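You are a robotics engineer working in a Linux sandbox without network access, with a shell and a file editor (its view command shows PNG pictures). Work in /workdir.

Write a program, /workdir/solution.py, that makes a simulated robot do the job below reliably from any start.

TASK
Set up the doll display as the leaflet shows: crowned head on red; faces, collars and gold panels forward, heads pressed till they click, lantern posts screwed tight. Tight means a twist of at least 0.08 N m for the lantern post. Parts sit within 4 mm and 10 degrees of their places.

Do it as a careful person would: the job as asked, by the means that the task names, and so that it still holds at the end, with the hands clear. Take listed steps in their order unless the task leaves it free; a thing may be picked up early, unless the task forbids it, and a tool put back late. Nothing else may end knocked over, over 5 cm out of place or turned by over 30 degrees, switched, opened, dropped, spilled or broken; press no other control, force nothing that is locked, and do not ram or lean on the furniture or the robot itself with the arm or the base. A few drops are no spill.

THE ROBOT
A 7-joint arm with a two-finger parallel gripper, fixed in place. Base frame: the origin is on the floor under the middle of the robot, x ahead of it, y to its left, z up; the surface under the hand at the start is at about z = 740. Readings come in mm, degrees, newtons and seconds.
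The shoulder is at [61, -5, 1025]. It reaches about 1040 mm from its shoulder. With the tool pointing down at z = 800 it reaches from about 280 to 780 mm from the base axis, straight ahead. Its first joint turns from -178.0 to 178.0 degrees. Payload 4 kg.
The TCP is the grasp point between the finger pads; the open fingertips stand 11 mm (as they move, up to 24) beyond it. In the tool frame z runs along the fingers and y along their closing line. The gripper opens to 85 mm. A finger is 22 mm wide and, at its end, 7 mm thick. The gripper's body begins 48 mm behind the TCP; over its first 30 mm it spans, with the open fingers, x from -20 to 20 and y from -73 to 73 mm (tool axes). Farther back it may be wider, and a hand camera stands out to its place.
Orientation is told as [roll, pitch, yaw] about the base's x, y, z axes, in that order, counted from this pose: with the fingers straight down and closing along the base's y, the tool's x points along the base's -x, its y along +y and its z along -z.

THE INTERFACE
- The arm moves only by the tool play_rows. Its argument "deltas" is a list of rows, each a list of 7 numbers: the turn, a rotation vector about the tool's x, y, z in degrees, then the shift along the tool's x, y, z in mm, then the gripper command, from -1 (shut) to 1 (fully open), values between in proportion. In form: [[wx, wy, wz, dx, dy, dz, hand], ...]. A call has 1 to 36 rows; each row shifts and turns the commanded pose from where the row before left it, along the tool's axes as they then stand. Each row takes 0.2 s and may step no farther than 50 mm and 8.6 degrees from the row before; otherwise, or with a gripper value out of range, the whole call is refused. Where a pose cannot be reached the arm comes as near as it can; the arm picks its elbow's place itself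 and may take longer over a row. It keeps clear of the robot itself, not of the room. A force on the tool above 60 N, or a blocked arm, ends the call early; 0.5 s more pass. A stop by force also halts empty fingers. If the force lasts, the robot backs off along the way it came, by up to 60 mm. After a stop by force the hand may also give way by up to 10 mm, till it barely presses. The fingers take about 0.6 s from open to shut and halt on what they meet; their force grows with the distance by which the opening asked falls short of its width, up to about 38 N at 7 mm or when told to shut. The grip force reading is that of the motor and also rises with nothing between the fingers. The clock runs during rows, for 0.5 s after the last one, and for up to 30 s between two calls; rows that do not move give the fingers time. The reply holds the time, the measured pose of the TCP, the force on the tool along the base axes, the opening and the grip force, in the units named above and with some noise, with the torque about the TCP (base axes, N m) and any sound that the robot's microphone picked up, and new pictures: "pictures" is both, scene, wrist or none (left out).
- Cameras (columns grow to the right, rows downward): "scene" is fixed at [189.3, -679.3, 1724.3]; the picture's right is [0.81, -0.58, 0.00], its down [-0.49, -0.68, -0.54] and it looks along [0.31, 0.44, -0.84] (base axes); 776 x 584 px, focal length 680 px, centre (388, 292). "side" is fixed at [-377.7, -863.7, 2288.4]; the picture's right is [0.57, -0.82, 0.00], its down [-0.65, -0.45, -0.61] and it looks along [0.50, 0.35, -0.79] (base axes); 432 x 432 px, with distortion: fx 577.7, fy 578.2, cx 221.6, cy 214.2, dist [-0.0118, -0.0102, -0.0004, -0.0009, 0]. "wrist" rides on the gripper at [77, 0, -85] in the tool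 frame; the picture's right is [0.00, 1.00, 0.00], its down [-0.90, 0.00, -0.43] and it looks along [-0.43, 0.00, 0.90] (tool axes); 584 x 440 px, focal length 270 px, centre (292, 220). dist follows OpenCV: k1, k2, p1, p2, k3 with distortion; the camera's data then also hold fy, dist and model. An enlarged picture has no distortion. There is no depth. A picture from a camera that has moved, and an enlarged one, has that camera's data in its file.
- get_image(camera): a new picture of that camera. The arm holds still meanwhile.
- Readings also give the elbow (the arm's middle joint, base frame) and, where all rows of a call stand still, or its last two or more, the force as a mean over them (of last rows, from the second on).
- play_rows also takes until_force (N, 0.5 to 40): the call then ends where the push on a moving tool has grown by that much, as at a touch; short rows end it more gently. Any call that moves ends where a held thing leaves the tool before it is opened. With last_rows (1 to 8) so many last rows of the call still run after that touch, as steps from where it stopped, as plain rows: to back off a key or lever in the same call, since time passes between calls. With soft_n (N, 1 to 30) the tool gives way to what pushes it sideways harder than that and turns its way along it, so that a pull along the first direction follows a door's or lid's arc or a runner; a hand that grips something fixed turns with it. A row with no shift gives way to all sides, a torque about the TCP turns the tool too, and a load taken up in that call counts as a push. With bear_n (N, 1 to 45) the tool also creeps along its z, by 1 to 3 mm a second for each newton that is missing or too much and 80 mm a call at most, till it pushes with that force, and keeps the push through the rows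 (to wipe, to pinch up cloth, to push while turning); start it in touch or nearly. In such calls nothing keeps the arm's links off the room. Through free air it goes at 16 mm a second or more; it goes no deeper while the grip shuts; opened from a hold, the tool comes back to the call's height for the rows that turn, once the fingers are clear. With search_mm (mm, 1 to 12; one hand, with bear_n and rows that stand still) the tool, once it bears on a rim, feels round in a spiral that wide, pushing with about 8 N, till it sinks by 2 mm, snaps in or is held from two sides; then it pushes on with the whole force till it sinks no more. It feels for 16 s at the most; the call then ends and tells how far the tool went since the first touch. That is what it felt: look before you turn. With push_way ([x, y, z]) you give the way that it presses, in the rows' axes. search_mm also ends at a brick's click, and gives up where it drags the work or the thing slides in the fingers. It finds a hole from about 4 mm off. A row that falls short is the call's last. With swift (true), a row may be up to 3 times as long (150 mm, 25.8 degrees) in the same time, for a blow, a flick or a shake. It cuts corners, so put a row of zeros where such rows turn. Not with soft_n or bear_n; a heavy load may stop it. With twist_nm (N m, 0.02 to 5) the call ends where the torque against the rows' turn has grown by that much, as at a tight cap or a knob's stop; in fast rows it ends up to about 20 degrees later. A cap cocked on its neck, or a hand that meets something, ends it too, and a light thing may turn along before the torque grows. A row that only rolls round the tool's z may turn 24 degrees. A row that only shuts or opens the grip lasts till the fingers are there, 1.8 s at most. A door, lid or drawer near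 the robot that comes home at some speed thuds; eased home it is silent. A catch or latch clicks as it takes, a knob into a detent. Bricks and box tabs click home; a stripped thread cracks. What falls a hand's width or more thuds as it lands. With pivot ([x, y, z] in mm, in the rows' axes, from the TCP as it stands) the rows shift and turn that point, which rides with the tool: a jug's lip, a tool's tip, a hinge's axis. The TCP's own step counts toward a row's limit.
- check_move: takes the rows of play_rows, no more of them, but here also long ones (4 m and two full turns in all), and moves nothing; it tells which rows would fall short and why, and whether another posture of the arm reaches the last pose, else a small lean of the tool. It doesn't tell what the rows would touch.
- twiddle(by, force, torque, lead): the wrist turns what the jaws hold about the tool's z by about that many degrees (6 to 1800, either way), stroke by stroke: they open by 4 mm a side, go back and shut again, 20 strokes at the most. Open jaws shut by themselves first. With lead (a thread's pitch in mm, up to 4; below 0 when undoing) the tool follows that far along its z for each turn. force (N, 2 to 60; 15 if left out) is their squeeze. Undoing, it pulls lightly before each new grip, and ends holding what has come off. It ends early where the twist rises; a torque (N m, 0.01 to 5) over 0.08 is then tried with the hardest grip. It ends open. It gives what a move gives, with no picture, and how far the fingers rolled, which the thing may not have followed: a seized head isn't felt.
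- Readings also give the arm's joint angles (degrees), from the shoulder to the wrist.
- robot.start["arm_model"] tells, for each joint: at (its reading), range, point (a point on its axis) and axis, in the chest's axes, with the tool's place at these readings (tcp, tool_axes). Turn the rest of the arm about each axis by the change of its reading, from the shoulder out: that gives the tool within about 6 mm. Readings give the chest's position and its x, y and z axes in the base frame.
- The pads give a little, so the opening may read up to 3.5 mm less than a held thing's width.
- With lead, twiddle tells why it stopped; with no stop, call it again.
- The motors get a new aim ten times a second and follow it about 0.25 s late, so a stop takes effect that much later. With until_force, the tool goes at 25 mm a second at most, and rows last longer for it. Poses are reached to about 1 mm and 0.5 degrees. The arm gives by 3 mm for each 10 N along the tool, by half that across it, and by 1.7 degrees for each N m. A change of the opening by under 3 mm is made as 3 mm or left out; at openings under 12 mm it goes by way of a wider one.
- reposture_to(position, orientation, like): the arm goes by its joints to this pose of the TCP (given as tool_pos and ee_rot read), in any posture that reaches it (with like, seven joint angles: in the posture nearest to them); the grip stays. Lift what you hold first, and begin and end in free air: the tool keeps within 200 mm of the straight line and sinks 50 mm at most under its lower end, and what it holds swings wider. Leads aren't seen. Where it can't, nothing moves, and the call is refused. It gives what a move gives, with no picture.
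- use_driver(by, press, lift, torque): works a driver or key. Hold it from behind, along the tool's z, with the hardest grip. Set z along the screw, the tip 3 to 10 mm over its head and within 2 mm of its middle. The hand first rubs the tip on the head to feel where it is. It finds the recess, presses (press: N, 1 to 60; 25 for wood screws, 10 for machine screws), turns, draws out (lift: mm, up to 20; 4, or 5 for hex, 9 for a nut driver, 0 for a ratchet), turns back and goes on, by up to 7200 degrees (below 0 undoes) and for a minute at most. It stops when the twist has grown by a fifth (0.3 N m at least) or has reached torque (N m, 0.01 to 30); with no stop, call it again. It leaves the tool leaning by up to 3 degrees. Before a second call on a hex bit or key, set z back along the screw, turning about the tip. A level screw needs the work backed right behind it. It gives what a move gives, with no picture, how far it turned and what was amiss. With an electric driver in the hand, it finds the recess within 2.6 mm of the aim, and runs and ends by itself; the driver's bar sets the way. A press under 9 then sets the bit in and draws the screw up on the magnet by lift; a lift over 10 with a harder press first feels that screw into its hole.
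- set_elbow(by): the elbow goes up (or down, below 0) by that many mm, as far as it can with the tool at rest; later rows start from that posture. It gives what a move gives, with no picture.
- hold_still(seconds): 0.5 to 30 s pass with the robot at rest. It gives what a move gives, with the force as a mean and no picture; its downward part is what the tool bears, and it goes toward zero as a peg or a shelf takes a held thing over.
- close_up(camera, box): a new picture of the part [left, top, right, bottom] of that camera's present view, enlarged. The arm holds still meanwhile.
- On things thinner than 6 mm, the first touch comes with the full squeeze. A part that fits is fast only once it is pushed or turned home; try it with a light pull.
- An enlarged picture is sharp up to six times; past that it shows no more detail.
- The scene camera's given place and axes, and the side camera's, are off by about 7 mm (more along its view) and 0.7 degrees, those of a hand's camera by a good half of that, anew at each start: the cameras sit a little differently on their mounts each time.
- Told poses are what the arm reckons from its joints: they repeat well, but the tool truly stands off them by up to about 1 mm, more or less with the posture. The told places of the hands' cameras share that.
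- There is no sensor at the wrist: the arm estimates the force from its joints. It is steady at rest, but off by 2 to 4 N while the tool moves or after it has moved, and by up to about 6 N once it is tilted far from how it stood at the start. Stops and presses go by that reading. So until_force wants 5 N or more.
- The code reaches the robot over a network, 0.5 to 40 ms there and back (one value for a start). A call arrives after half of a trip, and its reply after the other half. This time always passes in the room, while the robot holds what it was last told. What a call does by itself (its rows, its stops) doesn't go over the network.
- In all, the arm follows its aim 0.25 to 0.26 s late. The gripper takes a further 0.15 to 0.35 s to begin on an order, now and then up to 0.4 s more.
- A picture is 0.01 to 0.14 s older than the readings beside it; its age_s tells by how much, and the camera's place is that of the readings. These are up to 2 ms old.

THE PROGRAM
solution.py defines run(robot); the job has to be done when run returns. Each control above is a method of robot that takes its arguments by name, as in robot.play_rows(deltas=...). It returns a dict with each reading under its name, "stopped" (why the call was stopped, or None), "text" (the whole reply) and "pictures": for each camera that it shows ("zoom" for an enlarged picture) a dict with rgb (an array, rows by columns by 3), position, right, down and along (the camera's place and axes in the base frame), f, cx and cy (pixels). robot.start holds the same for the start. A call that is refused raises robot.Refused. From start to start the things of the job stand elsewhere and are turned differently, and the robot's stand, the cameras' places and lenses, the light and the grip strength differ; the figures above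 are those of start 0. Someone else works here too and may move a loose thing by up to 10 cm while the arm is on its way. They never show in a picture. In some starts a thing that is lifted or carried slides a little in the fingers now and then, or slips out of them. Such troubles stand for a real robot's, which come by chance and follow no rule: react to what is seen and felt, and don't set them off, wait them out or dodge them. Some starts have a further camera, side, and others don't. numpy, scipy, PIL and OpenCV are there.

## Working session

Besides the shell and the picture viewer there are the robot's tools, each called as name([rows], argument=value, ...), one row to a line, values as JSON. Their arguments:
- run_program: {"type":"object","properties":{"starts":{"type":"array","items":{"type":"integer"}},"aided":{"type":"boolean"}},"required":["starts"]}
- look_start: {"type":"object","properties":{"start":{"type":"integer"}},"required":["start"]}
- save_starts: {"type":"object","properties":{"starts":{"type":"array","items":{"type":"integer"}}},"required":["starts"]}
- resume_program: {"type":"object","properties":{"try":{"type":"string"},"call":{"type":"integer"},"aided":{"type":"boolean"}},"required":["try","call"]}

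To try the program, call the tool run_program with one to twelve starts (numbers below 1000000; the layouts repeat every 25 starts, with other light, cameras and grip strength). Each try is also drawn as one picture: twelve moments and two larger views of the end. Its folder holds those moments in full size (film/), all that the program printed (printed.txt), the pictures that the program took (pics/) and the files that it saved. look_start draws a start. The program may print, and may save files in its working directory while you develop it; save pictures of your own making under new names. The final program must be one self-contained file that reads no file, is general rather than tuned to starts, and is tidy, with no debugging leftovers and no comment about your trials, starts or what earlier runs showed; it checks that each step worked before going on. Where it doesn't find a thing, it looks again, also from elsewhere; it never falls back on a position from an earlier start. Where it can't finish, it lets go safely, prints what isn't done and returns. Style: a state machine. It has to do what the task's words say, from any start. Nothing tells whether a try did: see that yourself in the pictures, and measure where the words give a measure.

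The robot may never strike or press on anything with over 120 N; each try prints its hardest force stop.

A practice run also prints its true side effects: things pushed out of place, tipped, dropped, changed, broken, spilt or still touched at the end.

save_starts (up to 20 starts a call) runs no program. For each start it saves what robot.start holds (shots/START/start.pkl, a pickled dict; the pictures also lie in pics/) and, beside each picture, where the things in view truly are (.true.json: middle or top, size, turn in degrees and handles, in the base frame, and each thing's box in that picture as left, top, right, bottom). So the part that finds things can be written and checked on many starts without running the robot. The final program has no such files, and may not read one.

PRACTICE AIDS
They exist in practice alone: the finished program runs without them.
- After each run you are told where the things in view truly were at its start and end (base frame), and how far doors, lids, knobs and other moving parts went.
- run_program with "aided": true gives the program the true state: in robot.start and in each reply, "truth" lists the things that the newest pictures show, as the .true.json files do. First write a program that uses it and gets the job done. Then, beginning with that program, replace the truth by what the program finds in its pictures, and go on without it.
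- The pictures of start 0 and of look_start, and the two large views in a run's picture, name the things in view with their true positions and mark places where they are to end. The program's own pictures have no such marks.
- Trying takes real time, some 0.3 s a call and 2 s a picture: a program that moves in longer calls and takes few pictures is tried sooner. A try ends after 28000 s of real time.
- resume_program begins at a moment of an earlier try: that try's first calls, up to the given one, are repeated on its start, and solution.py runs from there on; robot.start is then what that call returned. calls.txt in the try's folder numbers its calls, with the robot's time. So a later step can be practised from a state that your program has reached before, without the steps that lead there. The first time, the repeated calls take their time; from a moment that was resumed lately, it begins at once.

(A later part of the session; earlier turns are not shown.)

```bash
cd /workdir; cat dev/ed.py; cat dev/mk.sh; cat dev/inject4.py
```

```text
def sub(f,a,b):
    f='/workdir/'+f; s=open(f).read(); assert s.count(a)==1,(f,s.count(a),a); open(f,'w').write(s.replace(a,b))
def between(f,a,z,b):
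    """replaces from the start of a up to the start of z"""
    f='/workdir/'+f; s=open(f).read(); assert s.count(a)==1,(f,s.count(a),a); i=s.index(a); j=s.index(z,i+1) if z else len(s); open(f,'w').write(s[:i]+b+s[j:])
A,B,C,D,E,F=['src/%s.py'%n for n in 'a_geometry b_parts c_arm d_vision e_plan f_task'.split()]
# mk.sh [RESUME tuple] [STOP state] [extra file]
cd /workdir; cat src/[a-f]_*.py dev/hooks.py $3 > solution.py; echo "RESUME=${1:-None}; STOP=${2:-None}" >> solution.py; python -m py_compile solution.py
# ======== injected: panels only; one drops at the lift, one on the way; a flat one is dragged once
START=int(os.getcwd().split('start')[-1]);INJ=dict(rng=np.random.default_rng(START),done=set(),dragged=False)
_choose=Builder.choose
def choose(self):
    self.jobs=[j for j in self.jobs if j.kind is PANEL]
    if self.job not in self.jobs: self.job=self.jobs[0]
    return _choose(self)
Builder.choose=choose
_follow=Arm.follow
def follow(self,path,*a,**k):
    b=DEV['b'];rng=INJ['rng'];fr=sys._getframe(1)
    if b.job.kind is PANEL and b.job not in INJ['done'] and b.holding:
        i=b.jobs.index(b.job)
        if fr.f_back.f_code.co_name=='grip' and i<2:
            INJ['done'].add(b.job);h=rng.uniform(15,45);log('  INJECT drop at lift',round(h))
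            _follow(self,[raised(self.aim,h)],stride=25);self.opening=min(self.gap+12,85);_follow(self,path,stride=25,rest=3);self.opening=0;path=[];k['rest']=5
        elif fr.f_code.co_name=='travel' and fr.f_back.f_code.co_name=='carry' and i==2:
            INJ['done'].add(b.job);n=int(len(path)*rng.uniform(.2,.9))
            _follow(self,path[:n]);self.opening=min(self.gap+10,85);log('  INJECT drop',b.job.part.centre)
            _follow(self,path[n:n+2],rest=3);self.opening=0;path=path[n+2:];k['rest']=5
    return _follow(self,path,*a,**k)
Arm.follow=follow
_plan=Builder.plan
def plan(self):
    p=self.job.part
    if not INJ['dragged'] and p.holder is None and not p.askew and lean(p.pose)>45:
        INJ['dragged']=True;log('  INJECT drag');return self.drag
    return _plan(self)
Builder.plan=plan
_dragging=dragging
def dragging(panel,*a):
    w=_dragging(panel,*a);P=w[-1]@inverse(w[0])@panel.pose
    log('  drag from',panel.centre,round(heading(panel.pose[:3,2])),'to',apply(P,PANEL.shape.centre),round(heading(P[:3,2])),'tilt',round(180-lean(w[0])));return w
```

```bash
cd /workdir; sed -n 312,422p src/f_task.py
```

```text
            arm.follow(raised(way[1:], arm.aim[2, 3] - way[0, 2, 3]), stride=10, sweep=4)
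            panel.pose = way[-1] @ inverse(way[0]) @ panel.pose
        self.lose(panel)
        arm.go(raised(arm.aim, APPROACH), stride=20)
        return self.search

    def approach(self):
        """Goes above the part and looks at it closely."""
        part, expected = self.job.part, self.job.part.pose
        self.travel(raised(expected @ self.transfer.grasp, APPROACH), self.transfer.gaps[0])
        view = self.look_round()
        self.refresh(part.holder, view)
        if not self.last_seen:
            self.identify(part, view)
        if self.last_seen:
            return self.search
        part.pose = matched(part.kind.period, part.pose, expected)
        distance, angle = mismatch(part.kind, part.pose, expected)
        return self.plan if distance > 2.5 or angle > 4 else self.grip

    def identify(self, part, view):
        """Finds a part's exact pose and which way its front is turned; of a head, also whether it is the right one."""
        others = self.others
        if part.holder is None and not part.askew:
            best_fit(part, [view], others, [leeway(part, 2, 4), leeway(part, 8, 15)])
        close = self.camera.zoom(view, part)
        quality = fit(part, [close], others, leeway(part, 0.7, 1)) if part.askew else pinpoint(part, [close], others)
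        for rests in part.kind.rest_groups if quality < SURE and part.holder is None and not part.askew else ():
            rival = Thing(part.kind, part.pose)
            recognise(rival, [close], others, rests, 6)
            if (trial := pinpoint(rival, [close], others)) > 1.1 * quality:
                quality, part.pose = trial, rival.pose
        if quality < GOOD:
            self.lose(part)
        elif part.kind in HEADS and is_crowned(part, close, others) == (part.kind is CAPPED_HEAD):
            other = next(other for other in self.parts if other.kind in HEADS and other is not part)
            if other.holder is not self.plinth:
                part.holder, part.place, other.holder, other.place = other.holder, other.place, part.holder, part.place
                raise Trouble("it was the other head")

    def reach_down(self, tool):
        """Lowers the open fingers round a part."""
        self.arm.settle(raised(tool, 24), stride=30)
        if not self.arm.go(tool, stride=5, until_force=TOUCH + 2) and self.arm.pose[2, 3] > tool[2, 3] + 2.5:
            raise Trouble("the fingers met something on their way down")

    def pinch(self, width):
        """Shuts the fingers; opens them again unless they close on something of this width."""
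        opening = self.arm.opening
        self.arm.set_fingers(0)
        if not -4.5 < self.arm.gap - width < 2.5:
            self.arm.set_fingers(opening)
            raise Trouble("the fingers did not close on it as they should")

    def grip(self):
        """Takes the part, which the pads centre and square between them, and lifts it. A loose part that is missed is sought anew."""
        arm, part, grasp = self.arm, self.job.part, self.transfer.grasp
        try:
            self.reach_down(part.pose @ grasp)
            self.pinch(self.transfer.grip.width)
        except Trouble:
            arm.go(raised(arm.aim, APPROACH), stride=20)
            if part.holder is None:
                self.lose(part)
            raise
        missed = difference(inverse(arm.pose) @ part.pose @ grasp, np.eye(4))
        part.holder, part.place, part.askew = arm, motion(missed * [1, 0, 1, 0, 1, 0]) @ inverse(grasp), False
        self.job.fumbles = 0 if self.goal else MOST_FUMBLES
        arm.go(raised(arm.aim, APPROACH), stride=25)
        self.check_hold()
        return self.carry if self.goal else self.plan

    # ------------------------------------------------------------------------ setting it in

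    @property
    def lead(self):
        """How far above its goal the part meets what is to hold it."""
        return {None: 0, self.rack: 22, self.block: 15}.get(self.goal.holder, self.job.kind.lead)

    def tool_for(self, pose):
        return pose @ inverse(self.job.part.place)

    def height(self):
        return self.job.part.pose[2, 3] - self.goal.pose[2, 3]

    def is_free(self, tool):
        return np.isfinite(strain(tool)) and self.roadmap().room(tool) > NEAR

    def carry(self):
        """Brings the part above its goal, and looks where the holder is and how the part lies in the fingers.
        A panel that is held by its faces shows only its edge; that is left to touch."""
        part, holder, grip = self.job.part, self.goal.holder, self.transfer.grip
        self.travel(self.tool_for(raised(self.goal.pose, self.lead + HOVER)))
        view = self.look_round()
        self.refresh(holder, view)
        if self.last_seen:
            return self.search
        seen = grip is BY_FACES or fit_held(part, self.camera.zoom(view, part), self.things, grip) >= FAIR
        self.check_hold()
        if not seen:
            raise Trouble("it could not be made out in the fingers")
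        change = np.abs(difference(self.tool_for(self.goal.pose), self.transfer.goal @ self.transfer.grasp))
        if change[:3].max() > 6 or change[3:].max() > 7:
            return self.plan
        return self.slot_in if part.kind is PANEL and holder else self.insert

    def lower(self, home):
        """Lowers the part by touch. True if it comes within this height of its goal."""
        for force in (TOUCH, TOUCH, TOUCH + 5):
            self.arm.go(raised(self.arm.aim, -self.height() - 3), stride=2.5, until_force=force)
            self.check_hold()
```

```bash
cd /workdir; cat src/b_parts.py
```

```text
# ---------------------------------------------------------------------------- the kit
# A part's origin is the middle of the face that it is seated on; z is up and -y is its front.

def bearing(x, y):
    """The angle round a part, counted from its front."""
    return np.degrees(np.arctan2(x, -y))


def curve(points):
    points = np.asarray(points, float)
    return points, unit(np.gradient(points, axis=0))


def around(radius, angle, z):
    """The points at these radii, bearings and heights."""
    radius, angle, z = np.broadcast_arrays(radius, np.radians(angle), z)
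    return np.c_[radius * np.sin(angle), -radius * np.cos(angle), z]


def bore(radius, chamfer, height):
    """The marks of a chamfered round hole through a part."""
    rings = (radius + chamfer, 0), (radius, 0.85), (radius, height - 0.85), (radius + chamfer, height)
    return [circle(r, shift(0, 0, z)) for r, z in rings]


def square_bore(width, height):
    return [rectangle(width, width, shift(0, 0, z)) for z in (0, height)]


def tub_shape():
    def paint(x, y, z, material):
        material[np.hypot(x, y) < 4.2] = "any"

    hoops = [circle(14 + 3 * z / 26, shift(0, 0, z)) for z in (4.7, 6.3, 18.7, 20.3)]
    wall = Lathe([(0, 0, "wood"), (14, 0, "wood"), (17, 26, "wood"), (0, 26, "wood")])
    return Shape([wall], bore(4.2, 1.05, 26) + hoops, paint)


def post_shape():
    return Shape([Lathe([(0, 0, "black"), (12.35, 0, "black"), (12.35, 7.5, "black"), (9.15, 13.7, "black"),
                         (6.7, 13.7, "black"), (6.7, 58, "gold"), (10.8, 64, "gold"), (2.85, 64, "gold"),
                         (2.85, 82.9, "gold"), (2.05, 83.7, "gold"), (0, 83.7, "gold")])])


def mat_shape():
    def paint(x, y, z, material):
        material[(abs(y) > 23.7) | (np.maximum(abs(x), abs(y)) < 4.5)] = "any"

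    return Shape([Box((69.6, 47.6, 13.7), "rush")], square_bore(8.85, 13.7), paint)


def body_shape(cloth):
    def girth(z):
        return 25.9 * np.sqrt(1 - ((z - 14) / 31) ** 2)

    def collar(angle):
        return 27.5 + 14 * abs(angle) / 87

    def paint(x, y, z, material):
        angle = bearing(x, y)
        robe = material == cloth
        material[robe & (abs(angle) < 45) & (z < 22)] = "any"
        material[robe & (abs(angle) < 87) & (abs(z - collar(angle) + 3.7) < 1.2)] = "gold"
        material[robe & (abs(angle) < 87) & (abs(z - collar(angle)) < 1.2)] = "white"
        material[np.maximum(abs(x), abs(y)) < 4.3] = "any"

    heights = np.linspace(16, 41, 22)
    seams = [curve(around(girth(heights) + 0.3, angle + np.degrees(side / girth(heights)), heights))
             for angle in (-150, -90, 90, 150) for side in (-0.55, 0.55)]
    robe = Lathe([(0, 0, "wood")] + arc(25.9, 23, 14, 0, 14, cloth, 5)[:-1] + arc(25.9, 31, 14, 14, 42.9, cloth)[:-1]
                 + [(9.3, 43.2, "wood"), (0, 43.2, "wood")])
    return Shape([robe], square_bore(8.55, 43.2) + seams, paint)


def head_shape(headgear, nape):
    """nape is the height at which the hair ends behind."""
    def girth(z):
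        return np.sqrt(14.7 ** 2 - (z - 15.8) ** 2)

    def paint(x, y, z, material):
        material[(material == "black") & (z < np.where(abs(bearing(x, y)) < 62, 21.7, nape))] = "white"

    heights = np.linspace(nape + 1, 21, 14)
    hairline = [curve(around(girth(heights), side, heights)) for side in (-62, 62)]
    hairline += [curve(around(girth(21.7), np.linspace(-58, 58, 24), 21.7))]
    if nape > 4:
        hairline += [curve(around(girth(nape), np.linspace(66, 294, 36), nape))]
    neck = Lathe([(0, -13.5, "wood"), (3.2, -13.5, "wood"), (4, -12.5, "wood"), (4, 0, "white"), (8, 0, "white"),
                  (8, 3.2, "white"), (0, 3.2, "white")])
    return Shape([neck, Lathe(arc(14.7, 14.7, 15.8, 1.1, 30.5, "black", 20))] + headgear, hairline, paint)


def crown():
    spikes = rod(7.5, 7, "any", shift(0, 0, 35.2), crisp=False)
    return [Lathe([(0, 29, "gold"), (6.2, 29, "gold"), (8.75, 35.2, "gold"), (0, 35.2, "gold")]), spikes]


def cap():
    tail = Box((7, 2.2, 19), "black", shift(0, 5, 33.4))
    return [Lathe([(0, 29, "black"), (7, 29, "black"), (5.3, 36, "black"), (0, 36, "black")]), tail]


def globe_shape():
    def paint(x, y, z, material):
        material[np.hypot(x, y) < 4] = "any"

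    paper = Lathe([(0, 0, "white")] + arc(21, 21, 17, 0, 34, "white") + [(0, 34, "white")])
    return Shape([paper], bore(3.35, 1.05, 34), paint)


def tree_shape(leaves):
    return Shape([rod(3.9, 31, "bark"), Lathe(arc(20, 20, 49.5, 29.5, 69.5, leaves, 20))])


BLOSSOMS = ((-22.5, 79.3), (-8.9, 78.3), (-1.0, 94.1), (14.6, 91.2), (24.4, 108.9))      # on a panel's gold face


def panel_shape():
    def paint(x, y, z, material):
        material[(y < -2.8) & (abs(x) < 37.1) & (abs(z - 62.2) < 57.8)] = "gilt"

    return Shape([Box((81.7, 5.8, 124.5), "black")], [rectangle(74.2, 115.6, shift(0, -2.95, 62.2) @ turn("x", 90))], paint)


STUDS = [shift(x, -8) for x in (-133, 133)]
DOWELS = [shift(x, -60) for x in (-82, 82)]
PEGS = [shift(x, 8) for x in (-42, 42)]
SLOTS = [shift(-87.75, 56.05) @ turn("z", 20), shift(0, 72), shift(87.75, 56.05) @ turn("z", -20)]
BLOCK_HOLES = [shift(x, y, 20) for x in (-30, 30) for y in (-30, 30)]
RACK_SLOTS = [shift(0, y, 4) for y in (-50, 0, 50)]


def plinth_shape():
    """The origin is the middle of the felt."""
    def paint(x, y, z, material):
        material[(abs(z) < 0.1) & (abs(x) < 154) & (abs(y) < 84)] = "felt"

    solids = [Box((320, 180, 24), "black", shift(0, 0, -24), crisp=False)]
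    solids += [rod(3, 11.6, "gold", stud, 0.9) for stud in STUDS] + [rod(4, 9.2, "wood", dowel, 0.7) for dowel in DOWELS]
    solids += [Box((8.4, 8.4, 30), "wood", peg) for peg in PEGS] + [Box((90, 16, 15.3), "black", slot) for slot in SLOTS]
    return Shape(solids, [rectangle(308, 168.2, np.eye(4))], paint)


def rack_shape():
    def paint(x, y, z, material):
        material[(z > 25.9) & (abs(x) < 42) & (abs(wrap(y, 50)) < 3.6)] = "black"

    return Shape([Box((106.6, 136.3, 26), "wood")], paint=paint)


def leaflet_shape():
    """The origin is the middle of the lower edge."""
    def paint(x, y, z, material):
        material[(z > 14) & (z < 75) & (abs(x) < 60) | (z > 14) & (z < 60) & (abs(x + 135) < 40)] = "any"
        material[(x > 78) & (x < 200) & (z > 10) & (z < 66) & (y < z * np.tan(np.radians(30.5)) + 1)] = "felt"

    board = Box((420, 12, 300), "white", turn("x", -30.5) @ shift(0, 6), crisp=False)
    return Shape([board], [rectangle(420, 300, turn("x", 59.5) @ shift(0, 150))], paint)


@dataclass(frozen=True)
class Grip:
    """A way to pinch a part across its axis."""
    height: float
    width: float
    depths: tuple                  # how far the fingertips may pass the axis, the best first
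    yaws: tuple = ()               # of the tool about the part's axis; any if none is given
    pitches: tuple = (0, 135)      # the least and the most between the tool's axis and the part's
    cants: tuple = (0,)            # of the closing line, out of the plane across the part's axis
    cost: float = 0

    def tool(self, yaw, pitch, cant=0):
        """The tool's pose in the part's frame."""
        depth = shift(0, 0, self.depths[0] - fingertip(self.width))
        return shift(0, 0, self.height) @ turn("z", yaw) @ turn("x", cant) @ turn("y", pitch) @ FLIP @ depth


@dataclass(eq=False)
class Kind:
    name: str
    shape: Shape
    colour: str                    # the material by which it is spotted
    period: float = 0              # the turn after which it looks the same; 0 if it is round
    grips: tuple = ()
    lead: float = 0                # how far above its seat it meets what holds it
    rests: tuple = (np.eye(4),)    # how it can lie on a flat top
    usual: int = 1                 # how many of these ways, counted from the first, it comes in
    proud: float = 0               # how far above its seat it stands till it is pressed or screwed
    plain: float = 1               # the share of its surface that is free of ornaments

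    def __post_init__(self):
        points, _, areas, materials = self.shape.surface(4.0)
        self.patch = np.average(points, axis=0, weights=areas * (materials == self.colour))
        self.patch_radius = np.sqrt(areas[materials == self.colour].sum()) / 3
        self.rest_groups = [rests for rests in (self.rests[:self.usual], self.rests[self.usual:]) if rests]


@dataclass(eq=False)
class Thing:
    kind: Kind
    place: np.ndarray = None       # its pose in the frame of its holder, or in the base frame; None if unknown
    holder: object = None          # the thing or the arm that it moves with
    askew: bool = False            # whether it lies on or against other things

    @property
    def known(self):
        return self.place is not None and getattr(self.holder, "known", True)

    @property
    def pose(self):
        return self.place if self.holder is None else self.holder.pose @ self.place

    @pose.setter
    def pose(self, pose):
        self.place = pose if self.holder is None else inverse(self.holder.pose) @ pose

    @property
    def centre(self):
        return apply(self.pose, self.kind.shape.centre)

    def hand_over(self, holder):
        pose, self.holder = self.pose, holder
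        self.pose = pose


def lying(tilt, height, radius, roll=0.0):
    """A part tipped by an angle, with its axis this radius above the top at this height on it."""
    return shift(0, 0, radius) @ turn("x", tilt) @ shift(0, 0, -height) @ turn("z", roll)


def body_kind(name, cloth):
    return Kind(name, body_shape(cloth), cloth, 360, (Grip(14, 51.8, (10, 7, 4)),), 18.5, plain=0.6)


def head_kind(name, shape):
    rests = tuple(lying(tilt, 15.8, 14.7, roll) for tilt in (90, 70, 110) for roll in range(90, 450, 45))
    return Kind(name, shape, "black", 360, (Grip(15.8, 29.4, (12, 8, 5, 3), cants=(0, 15, -15, 30, -30)),), 13.5, rests, 8, 4.5)


def tree_kind(name, leaves):
    return Kind(name, tree_shape(leaves), leaves, 0, (Grip(49.5, 40, (12, 9, 6)),), 16.8,
                (np.eye(4), lying(71, 49.5, 20)), plain=0.85)


PLINTH = Kind("plinth", plinth_shape(), "felt", 360, rests=(shift(0, 0, 24),))
LEAFLET = Kind("leaflet", leaflet_shape(), "felt", 360)
BLOCK = Kind("block", Shape([Box((110, 110, 20), "wood")], [circle(4.45, hole) for hole in BLOCK_HOLES]), "wood", 90)
RACK = Kind("rack", rack_shape(), "wood", 360)
TUB = Kind("tub", tub_shape(), "wood", 0, (Grip(24, 34, (18, 14, 10, 6)),), 9.2,
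           (np.eye(4), lying(180, 13, 13), lying(83.4, 13, 15.4)))
POST = Kind("lantern post", post_shape(), "black", 0,
            (Grip(63, 21.6, (10, 6), pitches=(0, 40)), Grip(3.75, 24.7, (9, 6, 3), pitches=(75, 105), cost=4),
             *[Grip(height, 13.4, (10, 6, 4, 2), pitches=(32, 135), cost=cost) for height, cost in ((27, 2), (46, 2), (38, 1))]), 11.6,
            (lying(91.3, 38, 11.5), np.eye(4)), proud=4.5)
MAT = Kind("mat", mat_shape(), "rush", 180,
           (Grip(7, 47.6, (4.5, 2, 0, -2), (0, 180)), Grip(7, 69.6, (4.5, 2, 0, -2), (90, 270), cost=1)), 32,
           (np.eye(4), lying(90, 6.85, 23.8)))
BLUE_BODY, RED_BODY = body_kind("blue body", "blue"), body_kind("red body", "red")
CAPPED_HEAD = head_kind("capped head", head_shape(cap(), 9.7))
CROWNED_HEAD = head_kind("crowned head", head_shape(crown(), 3.2))
GLOBE = Kind("lantern globe", globe_shape(), "white", 0, (Grip(17, 42, (12, 9, 7)),), 19.7, (np.eye(4), lying(90, 17, 21)))
GREEN_TREE, PINK_TREE = tree_kind("green tree", "green"), tree_kind("pink tree", "pink")
# A panel that lies flat is caught by its edges with no more than a corner of each finger.
PANEL = Kind("screen panel", panel_shape(), "black", 360,
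             (Grip(108, 5.8, (10,), (0, 180)), Grip(108, 81.7, (8,), (90, 270), cost=2),
              *[Grip(75, 81.7, (depth,), (90, 270), (pitch, pitch), cost=6)
                for pitch, depth in ((45, -8), (60, -3.9), (75, -0.8), (90, 2), (105, -0.8), (120, -3.9))]), 15,
             (lying(90, 62, 2.9), lying(-90, 62, 2.9), np.eye(4)), 2)

BY_FACES = PANEL.grips[0]
BODIES = (BLUE_BODY, RED_BODY)
HEADS = (CAPPED_HEAD, CROWNED_HEAD)
TREES = (GREEN_TREE, PINK_TREE)
REVERSIBLE = (MAT, GLOBE)

# The parts in the order of the leaflet's steps, with their places on the plinth.
LEAFLET_ORDER = [
    *[(TUB, seat) for seat in DOWELS],
    *[(POST, seat) for seat in STUDS],
    *[(MAT, seat) for seat in PEGS],
    *[(kind, shift(0, 0, 13.7) @ seat) for kind, seat in zip(BODIES, PEGS)],
    *[(kind, shift(0, 0, 56.9) @ seat) for kind, seat in zip(HEADS, PEGS)],
    *[(GLOBE, shift(0, 0, 64) @ seat) for seat in STUDS],
    *[(kind, shift(0, 0, 9.2) @ seat) for kind, seat in zip(TREES, DOWELS)],
    *[(PANEL, seat) for seat in SLOTS],
]


def alike(kind, pose):
    """Poses in which a part looks the same."""
    return [pose @ turn("z", angle) for angle in np.arange(0, 360, kind.period or 15)]


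def upended(thing):
    """The pose in which a part stands on its head in the same place."""
    return thing.pose @ shift(0, 0, 2 * thing.kind.shape.centre[2]) @ FLIP


def twist_between(pose, reference):
    """The turn about its own z that brings a pose nearest to the reference."""
    between = inverse(pose) @ reference
    return heading([between[0, 0] + between[1, 1], between[1, 0] - between[0, 1]])


def matched(period, pose, reference):
    """Of the poses in which a part of this period looks the same, the one that is nearest to the reference."""
    angle = twist_between(pose, reference)
    return pose @ turn("z", angle - (wrap(angle, period) if period else 0))


def mismatch(kind, pose, reference):
    """The distance and the angle between two poses of a part, as far as they show."""
    middles = [apply(p, (0, 0, kind.shape.centre[2])) for p in (pose, reference)]
    return np.linalg.norm(np.subtract(*middles)), np.linalg.norm(difference(matched(kind.period, pose, reference), reference)[3:])
```

```bash
cd /workdir; cat src/c_arm.py; grep -n "def dragging" -A32 src/e_plan.py; cat dev/hooks.py
```

```text
# ---------------------------------------------------------------------------- the arm
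# A posture holds the joints 1, 2, 4, 5, 6 and 7, with the elbow in the arm's upright plane.

SHOULDER = np.array([60.0, 0.0, 1024.7])
UPPER_ARM, FOREARM, WRIST = 420.8, 314.3, 309.5
LIMITS = np.array([[-110, 0, 11, -125, 14, -172], [130, 110, 138, 125, 110, 172]], float)
FULL_GAP = 85.0
FOREARM_BOX = np.array([[(-48, 0, -FOREARM), (48, 48, 0)]])
FLIP = turn("y", 180)
CAMERA = shift(77, 0, -85) @ turn("y", -25.52) @ turn("z", 90)


class Trouble(Exception):
    """A step did not go as it should."""


def tool_at(point, yaw, pitch=0.0):
    """The tool's pose; with a positive pitch the fingers swing toward the camera's side."""
    return shift(*point) @ turn("z", yaw) @ turn("y", pitch) @ FLIP


def raised(pose, height):
    return shift(0, 0, height) @ pose


def posture(pose):
    """The posture that gives this pose of the tool, or comes nearest to it; or those of many poses."""
    wrist = pose[..., :3, 3] - WRIST * pose[..., :3, 2] - SHOULDER
    span = np.clip(np.linalg.norm(wrist, axis=-1), UPPER_ARM - FOREARM + 1, UPPER_ARM + FOREARM - 1e-3)
    swing = heading(wrist)
    elbow = np.degrees(np.arccos((span ** 2 - UPPER_ARM ** 2 - FOREARM ** 2) / (2 * UPPER_ARM * FOREARM)))
    lift = np.degrees(np.arctan2(np.hypot(wrist[..., 0], wrist[..., 1]), wrist[..., 2])
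                      - np.arccos((UPPER_ARM ** 2 + span ** 2 - FOREARM ** 2) / (2 * UPPER_ARM * span)))
    hand = turn("y", -lift - elbow) @ turn("z", -swing) @ pose
    return np.stack([swing, lift, elbow, -heading(hand[..., 2]), lean(hand), -heading(hand[..., 2, :2] * [1, -1])], axis=-1)


def forearm_pose(q, third=0.0):
    elbow = shift(*SHOULDER) @ turn("z", q[0]) @ turn("y", q[1]) @ shift(0, 0, UPPER_ARM) @ turn("z", -third)
    return elbow @ turn("y", q[2]) @ shift(0, 0, FOREARM)


def tool_pose(q, third=0.0):
    return forearm_pose(q, third) @ turn("z", -q[3]) @ turn("y", q[4]) @ turn("z", 180 - q[5]) @ shift(0, 0, WRIST)


def strain(pose):
    """How near a pose comes to the joints' limits; infinite beyond them."""
    share = np.abs(2 * (posture(pose) - LIMITS[0]) / (LIMITS[1] - LIMITS[0]) - 1)
    return np.where(share.max(axis=-1) > 1, np.inf, np.sum(share[..., 2:] ** 4 + 1.5 * share[..., 2:] ** 16, axis=-1))


def fingertip(gap):
    """How far the fingertips stand beyond the TCP."""
    return np.sqrt(57.15 ** 2 - (37.6 - (FULL_GAP - gap) / 2) ** 2) - 32


def hand_boxes(gap):
    """The hand as boxes (low and high corner) in the tool's frame; all are mirrored in y."""
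    y, z = gap / 2, fingertip(gap)
    return np.array([[(-11, y, z - 38), (11, y + 7.5, z)],
                     [(-13, y + 4, z - 38), (13, y + 14, z - 9)],
                     [(-20, y + 2, z - 58), (20, y + 33, z - 37)],
                     [(-22, 0, -105), (22, 62 + gap / 6, z - 52)],
                     [(-64, 0, -140), (46, 44, -78)],
                     [(46, 0, -125), (106, 20, -74)],
                     [(40, 0, -205), (92, 53, -130)],
                     [(-58, 0, -370), (58, 58, -130)]], float)


class Arm:
    """Moves the robot by poses, and keeps its latest readings."""

    def __init__(self, robot):
        self.robot, self.opening, self.clicked = robot, FULL_GAP, False
        self.read(robot.start)
        self.aim = self.pose

    def read(self, reply):
        self.reply, self.gap, self.joints = reply, reply["finger_gap"], np.array(reply["joint angles"])
        self.clicked |= any(sound in str(reply.get("heard")) for sound in ("snap", "click"))
        self.pose = shift(*reply["tool_pos"])
        self.pose[:3, :3] = Rotation.from_euler("xyz", reply["ee_rot"], degrees=True).as_matrix() @ FLIP[:3, :3]

    def follow(self, path, stride=48.0, sweep=8.4, rest=0, **options):
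        """Goes straight from pose to pose. False if a force or a twist ended the move early."""
        rows, at, hand = [], self.aim, float(2 * self.opening / FULL_GAP - 1)
        for pose in path:
            step = difference(pose, at)
            count = int(max(np.linalg.norm(step[:3]) / stride, np.linalg.norm(step[3:]) / sweep)) + 1
            for _ in range(count):
                local = step.reshape(2, 3)[::-1] @ at[:3, :3] / count
                rows.append(local.ravel().tolist() + [hand])
                at = nudged(at, step / count)
        rows += [[0.0] * 6 + [hand]] * rest
        for first in range(0, len(rows), 36):
            self.read(self.robot.play_rows(deltas=rows[first:first + 36], **options))
            short = any(key.startswith("out of reach") for key in self.reply)
            if short or self.reply["stopped"]:
                self.aim = self.pose
                if short:
                    raise Trouble("a pose was out of reach")
                return False
        # The robot does not tell its commanded pose, so the one kept here is drawn toward the readings.
        self.aim = nudged(at, (1.0 if "bear_n" in options else 0.25) * difference(self.pose, at))
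        return True

    def go(self, pose, **options):
        return self.follow([pose], **options)

    def settle(self, pose, **options):
        """Goes to a pose, and corrects what it misses it by."""
        if self.go(pose, **options) and np.abs(difference(self.pose, pose)).max() > 0.5:
            self.aim = self.pose
            self.go(pose)

    def set_fingers(self, gap, rest=1):
        self.opening = min(gap, FULL_GAP)
        self.follow([], rest=rest)

    def twist(self, point):
        """The torque on the tool about the vertical through a point."""
        return (self.reply["torque"] + np.cross(self.pose[:3, 3] - point, self.reply["contact_force"]) / 1000)[2]

    @property
    def wound(self):
        """How far the wrist's joints are off the plain posture."""
        return np.abs(self.joints[4:] - posture(self.pose)[3:]).max()

    def straighten(self):
        """Brings the elbow back into the arm's upright plane."""
        if self.wound > 22:
            self.read(self.robot.set_elbow(by=200))
            self.aim = self.pose

    def picture(self, box=None):
        """A picture of the hand camera, or an enlarged part of one."""
        reply = self.robot.get_image(camera="wrist") if box is None else self.robot.close_up(camera="wrist", box=box)
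        if "tool_pos" in reply:
            self.read(reply)
        return reply["pictures"]["wrist" if box is None else "zoom"]

    def reposture(self, q):
        """Goes into a posture by the joints, in short steps."""
        goal = np.insert(q, 2, 0)
        for joints in np.linspace(self.joints, goal, int(np.abs(goal - self.joints).max() / 50) + 2)[1:]:
            pose = tool_pose(np.delete(joints, 2), joints[2])
            orientation = Rotation.from_matrix((pose @ FLIP)[:3, :3]).as_euler("xyz", degrees=True)
            self.read(self.robot.reposture_to(position=pose[:3, 3].tolist(), orientation=orientation.tolist(), like=joints.tolist()))
            self.aim = self.pose
288:def dragging(panel, gap, others, table):
289-    """The tool's way as its fingertips, set on a panel that lies flat, draw and turn that to where it can be grasped."""
290-    obstacles, middle = Obstacles(others), shift(*panel.centre)
291-    clutter, outline = KDTree(obstacles.points[:, :2]), Obstacles([panel]).points[::9]
292-    yaws, tilts = np.reshape(np.meshgrid(np.arange(-75, 76, 15) + heading(panel.centre - SHOULDER), np.arange(0, 61, 10)), (2, -1))
293-    tools = raised(middle, PANEL.shape.bounds[1, 1]) @ turn("z", yaws + 180) @ turn("y", tilts) @ FLIP @ shift(11, 0, -fingertip(gap))
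294-    steps = RANDOM.uniform(-1, 1, (600, 6)) * (160, 160, 0, 0, 0, 90)
295-    for step in sorted(steps, key=lambda step: np.abs(step).sum() + 2 * np.linalg.norm(panel.centre + step[:3] - SHOULDER)):
296-        moves = middle @ motion(np.linspace(0 * step, step, 9)) @ inverse(middle)
297-        rooms = np.array([clutter.query(apply(move, outline)[:, :2])[0].min() for move in moves])
298-        moved, ways = Thing(PANEL, moves[-1] @ panel.pose), moves @ tools[:, None]
299-        costs, free = awkwardness(ways).max(axis=1), rooms.min() > min(rooms[0], FREE) - 1 and inset(table, moved.centre) > 90
300-        if free and np.isfinite(costs).any() and any(transfers(moved, [moved.pose], others, least=0.1)):
301-            for way in ways[np.argsort(costs)[:np.isfinite(costs).sum()]]:
302-                if all(obstacles.room_above(tool, gap, NEAR) > NEAR for tool in way):
303-                    return way
304-    raise Trouble("there is no room to grasp it or to draw it away")
305-
306-
307-def laying(part, gap, spot, others):
308-    """The tool's pose at which a held part comes down on a spot of the table, as nearly as it usually stands as may be.
309-    If it falls over, its top should not point away from the robot."""
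310-    options, rests = [], np.array(part.kind.rest_groups[0])
311-    for yaw, roll, pitch in itertools.product(range(0, 360, 30), (-20, 0, 20), range(-63, 64, 7)):
312-        tool = shift(*spot) @ turn("z", yaw) @ turn("x", roll) @ tool_at((0, 0, 0), 0, pitch)
313-        pose = tool @ part.place
314-        lowest = apply(pose, part.kind.shape.hull)[:, 2].min()
315-        fall = max(lowest - extent(tool, hand_boxes(gap + SLACK))[0, 2], 0)
316-        tool = raised(tool, TABLE_Z + fall - lowest)
317-        tipped = angle_between(rests[:, 2, :3], pose[2, :3]) if part.kind.period else abs(lean(rests) - lean(pose))
318-        cost = tipped.min() / 5 + fall / 2 + (apply(pose, part.kind.shape.centre)[2] - lowest) / 10
319-        options.append((awkwardness(tool) + cost + 3 * max(pose[:2, 2] @ unit((spot - SHOULDER)[:2]), 0), tool))
320-    obstacles = Obstacles(others)


# ======== development hooks
import time, pickle, os, sys, traceback
np.set_printoptions(precision=1, suppress=True, linewidth=200)
LOG = open('log.txt', 'w', buffering=1); os.makedirs('v', exist_ok=True); DEV = dict(n=0, t0=time.time(), b=None)
LIMIT = 4200; PATCH = lambda b: None
KINDS = {k.name: k for k in list(globals().values()) if isinstance(k, Kind)}
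def log(*a): print('%4d %5.0f' % (DEV['n'], DEV['b'].arm.reply.get('clock', 0)), *a, file=LOG)
def world(b):
    T = b.fixtures + b.parts
    return [(t.kind.name, t.place, None if t.holder is None else 'arm' if t.holder is b.arm else T.index(t.holder)) for t in T]
def wrap_state(name):
    f = getattr(Builder, name)
    def g(self):
        DEV['b'] = self; t = time.process_time(); log('==', name, self.job.kind.name if name != 'choose' else '')
        if name in ('choose', 'carry', 'screw', 'inspect'):
            T = self.fixtures + self.parts
            pickle.dump(dict(world=world(self), jobs=[(T.index(j.part) if j.part else None, j.placed, j.done) for j in self.jobs], mount=self.camera.mount, tone=self.camera.tone, table=self.table, opening=self.arm.opening, state=name, job=self.jobs.index(self.job) if self.job in self.jobs else 0,
                             transfer=self.transfer and (self.job.kind.grips.index(self.transfer.grip) if self.transfer.grip in self.job.kind.grips else 0, self.transfer.grasp, self.transfer.goal, self.transfer.gaps),
                             goal=self.goal and (self.goal.place, self.goal.holder and T.index(self.goal.holder))), open('v/state%04d.pkl' % DEV['n'], 'wb'))
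        try: r = f(self)
        except Exception as e:
            log('  !!', repr(e)[:300], '' if isinstance(e, Trouble) else traceback.format_exc()); raise
        if name == 'plan' and r == self.drag: pass
        elif name == 'plan' and (self.goal is None or r == self.put_down): log('  plan', 'put_down' if self.holding else 'pluck', self.transfer.grip, self.transfer.gaps, 'cpu %.1f' % (time.process_time() - t))
        elif name == 'plan':
            tr = self.transfer; g = tr.grasp
            log('  plan', self.goal.holder.kind.name if self.goal.holder else 'table', 'w', tr.grip.width, 'gaps', tr.gaps, 'cost %.1f' % tr.cost, 'tilt', round(180 - lean(self.job.part.pose @ g)), round(180 - lean(tr.goal @ g)), 'cpu %.1f' % (time.process_time() - t))
        if name in ('survey', 'search'): log('  lost', [t.kind.name for t in self.lost], 'askew', [t.kind.name for t in self.things if t.askew], 'cpu %.1f' % (time.process_time() - t), 'mount', difference(inverse(CAMERA) @ self.camera.mount, np.eye(4)))
        return r
    setattr(Builder, name, g)
for _n in 'survey search choose plan approach grip carry insert slot_in press release verify adjust_head put_down drag screw recover inspect give_up report unwind wiggle'.split(): wrap_state(_n)
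def wrap_fit(name):
    f = globals()[name]
    def g(thing, views, things, *a, **k):
        top = sys._getframe(1).f_code.co_name not in ('best_fit', 'fit_slotted', 'recognise', 'calibrate', 'fit_held', 'pinpoint'); before = thing.pose
        q = f(thing, views, things, *a, **k); views = views if isinstance(views, list) else [views]
        if top: log('  %s %s q=%s' % (name, thing.kind.name, q and round(q, 2)), 'view', [getattr(v, 'id', 0) for v in views][:3], 'moved', difference(thing.pose, before) if name != 'fit_held' else difference(inverse(views[0].tool) @ thing.pose, inverse(views[0].tool) @ before))
        if top and len(views) == 1 and name != 'spin': DEV.setdefault('fits', []).append((views[0].id, thing.kind.name, before, thing.pose)); pickle.dump(DEV['fits'], open('v/fits.pkl', 'wb'))
        return q
    globals()[name] = g
for _n in ('fit', 'best_fit', 'pinpoint', 'fit_held', 'fit_slotted'): wrap_fit(_n)
def wrap_cam(name):
    f = getattr(Camera, name)
    def g(self, *a):
        v = f(self, *a); v.id = DEV['n']; p = DEV['pic']
        pickle.dump(dict(pic=dict(jpg=cv2.imencode('.png', p['rgb'])[1], f=p['f'], cx=p['cx'], cy=p['cy']), pose=v.tool, gap=self.arm.gap, mount=self.mount, tone=v.tone, world=world(DEV['b'])), open('v/%04d.pkl' % v.id, 'wb'))
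        return v
    setattr(Camera, name, g)
_disc = discover
def discover(lost, views, *a, **k):
    _disc(lost, views, *a, **k)
    for t in lost:
        if t.known and DEV['b'].set_up: log('  found', t.kind.name, t.centre, 'lean %.0f hd %.0f' % (lean(t.pose), heading(t.pose[:3, 2])), 'askew' * t.askew, [v.id for v in views][-3:])
wrap_cam('wide'); wrap_cam('zoom')
class Spy:
    def __init__(s, r): s.r = r; s.start = r.start; s.Refused = r.Refused
    def __getattr__(s, name):
        def g(**k):
            if time.time() - DEV['t0'] > LIMIT: raise KeyboardInterrupt('dev wall-clock guard')
            r = getattr(s.r, name)(**k); DEV['n'] += 1
            if name in ('get_image', 'close_up'): DEV['pic'] = list(r['pictures'].values())[0]
            b = DEV['b']; extra = ''
            if name == 'play_rows' and 'until_force' in k and b.holding and b.goal:
                P = shift(*r['tool_pos']); P[:3, :3] = Rotation.from_euler('xyz', r['ee_rot'], degrees=True).as_matrix() @ FLIP[:3, :3]
                extra = difference(inverse(b.goal.pose) @ P @ b.job.part.place, np.eye(4))
            if name in ('set_elbow', 'reposture_to') or r.get('stopped') or r.get('heard') or 'until_force' in k or (name == 'play_rows' and not np.any(np.array(k['deltas'])[:, :6])):
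                log('   ', name[:5], k.get('until_force', ''), extra, 'F', r['contact_force'], 'Tz', r['torque'][2], 'gap', r['finger_gap'], 'q3', r['joint angles'][2], np.round(r['joint angles']).astype(int) if name != 'play_rows' else '', 'HEARD ' + str(r['heard']) if r.get('heard') else '', str(r['stopped'] or '')[:50])
            return r
        return g
def restore(b, run, n):
    S = pickle.load(open('/workdir/runs/%s/v/state%04d.pkl' % (run, n), 'rb')); T = b.fixtures + b.parts; DEV['n'] = n
    for t, (_, place, h) in zip(T, S['world']): t.place, t.holder = place, None if h is None else b.arm if h == 'arm' else T[h]
    for j, (p, placed, done) in zip(b.jobs, S['jobs']): j.part, j.placed, j.done = None if p is None else T[p], placed, done
    b.camera.mount, b.camera.tone, b.table, b.arm.opening, b.job, b.set_up = S['mount'], S['tone'], S['table'], S['opening'], b.jobs[S['job']], True
    if S['transfer']: b.transfer = Transfer(b.job.kind.grips[S['transfer'][0]], *S['transfer'][1:], 0)
    if S['goal']: b.goal = Thing(b.job.kind, S['goal'][0], None if S['goal'][1] is None else T[S['goal'][1]])
    b.jobs[-3:] = sorted(b.jobs[-3:], key=lambda job: job.seat[0, 3] * apply(inverse(b.plinth.pose), SHOULDER)[0])
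    first = getattr(b, S['state']); b.survey = first; PATCH(b)
def run(robot):
    b = DEV['b'] = Builder(Spy(robot))
    if RESUME: restore(b, *RESUME)
    if STOP: setattr(b, STOP, lambda: None)
    try: b.run()
    finally: log('end real %.0f cpu %.0f' % (time.time() - DEV['t0'], time.process_time())); pickle.dump((world(b), b.table), open('v/end.pkl', 'wb'))
```

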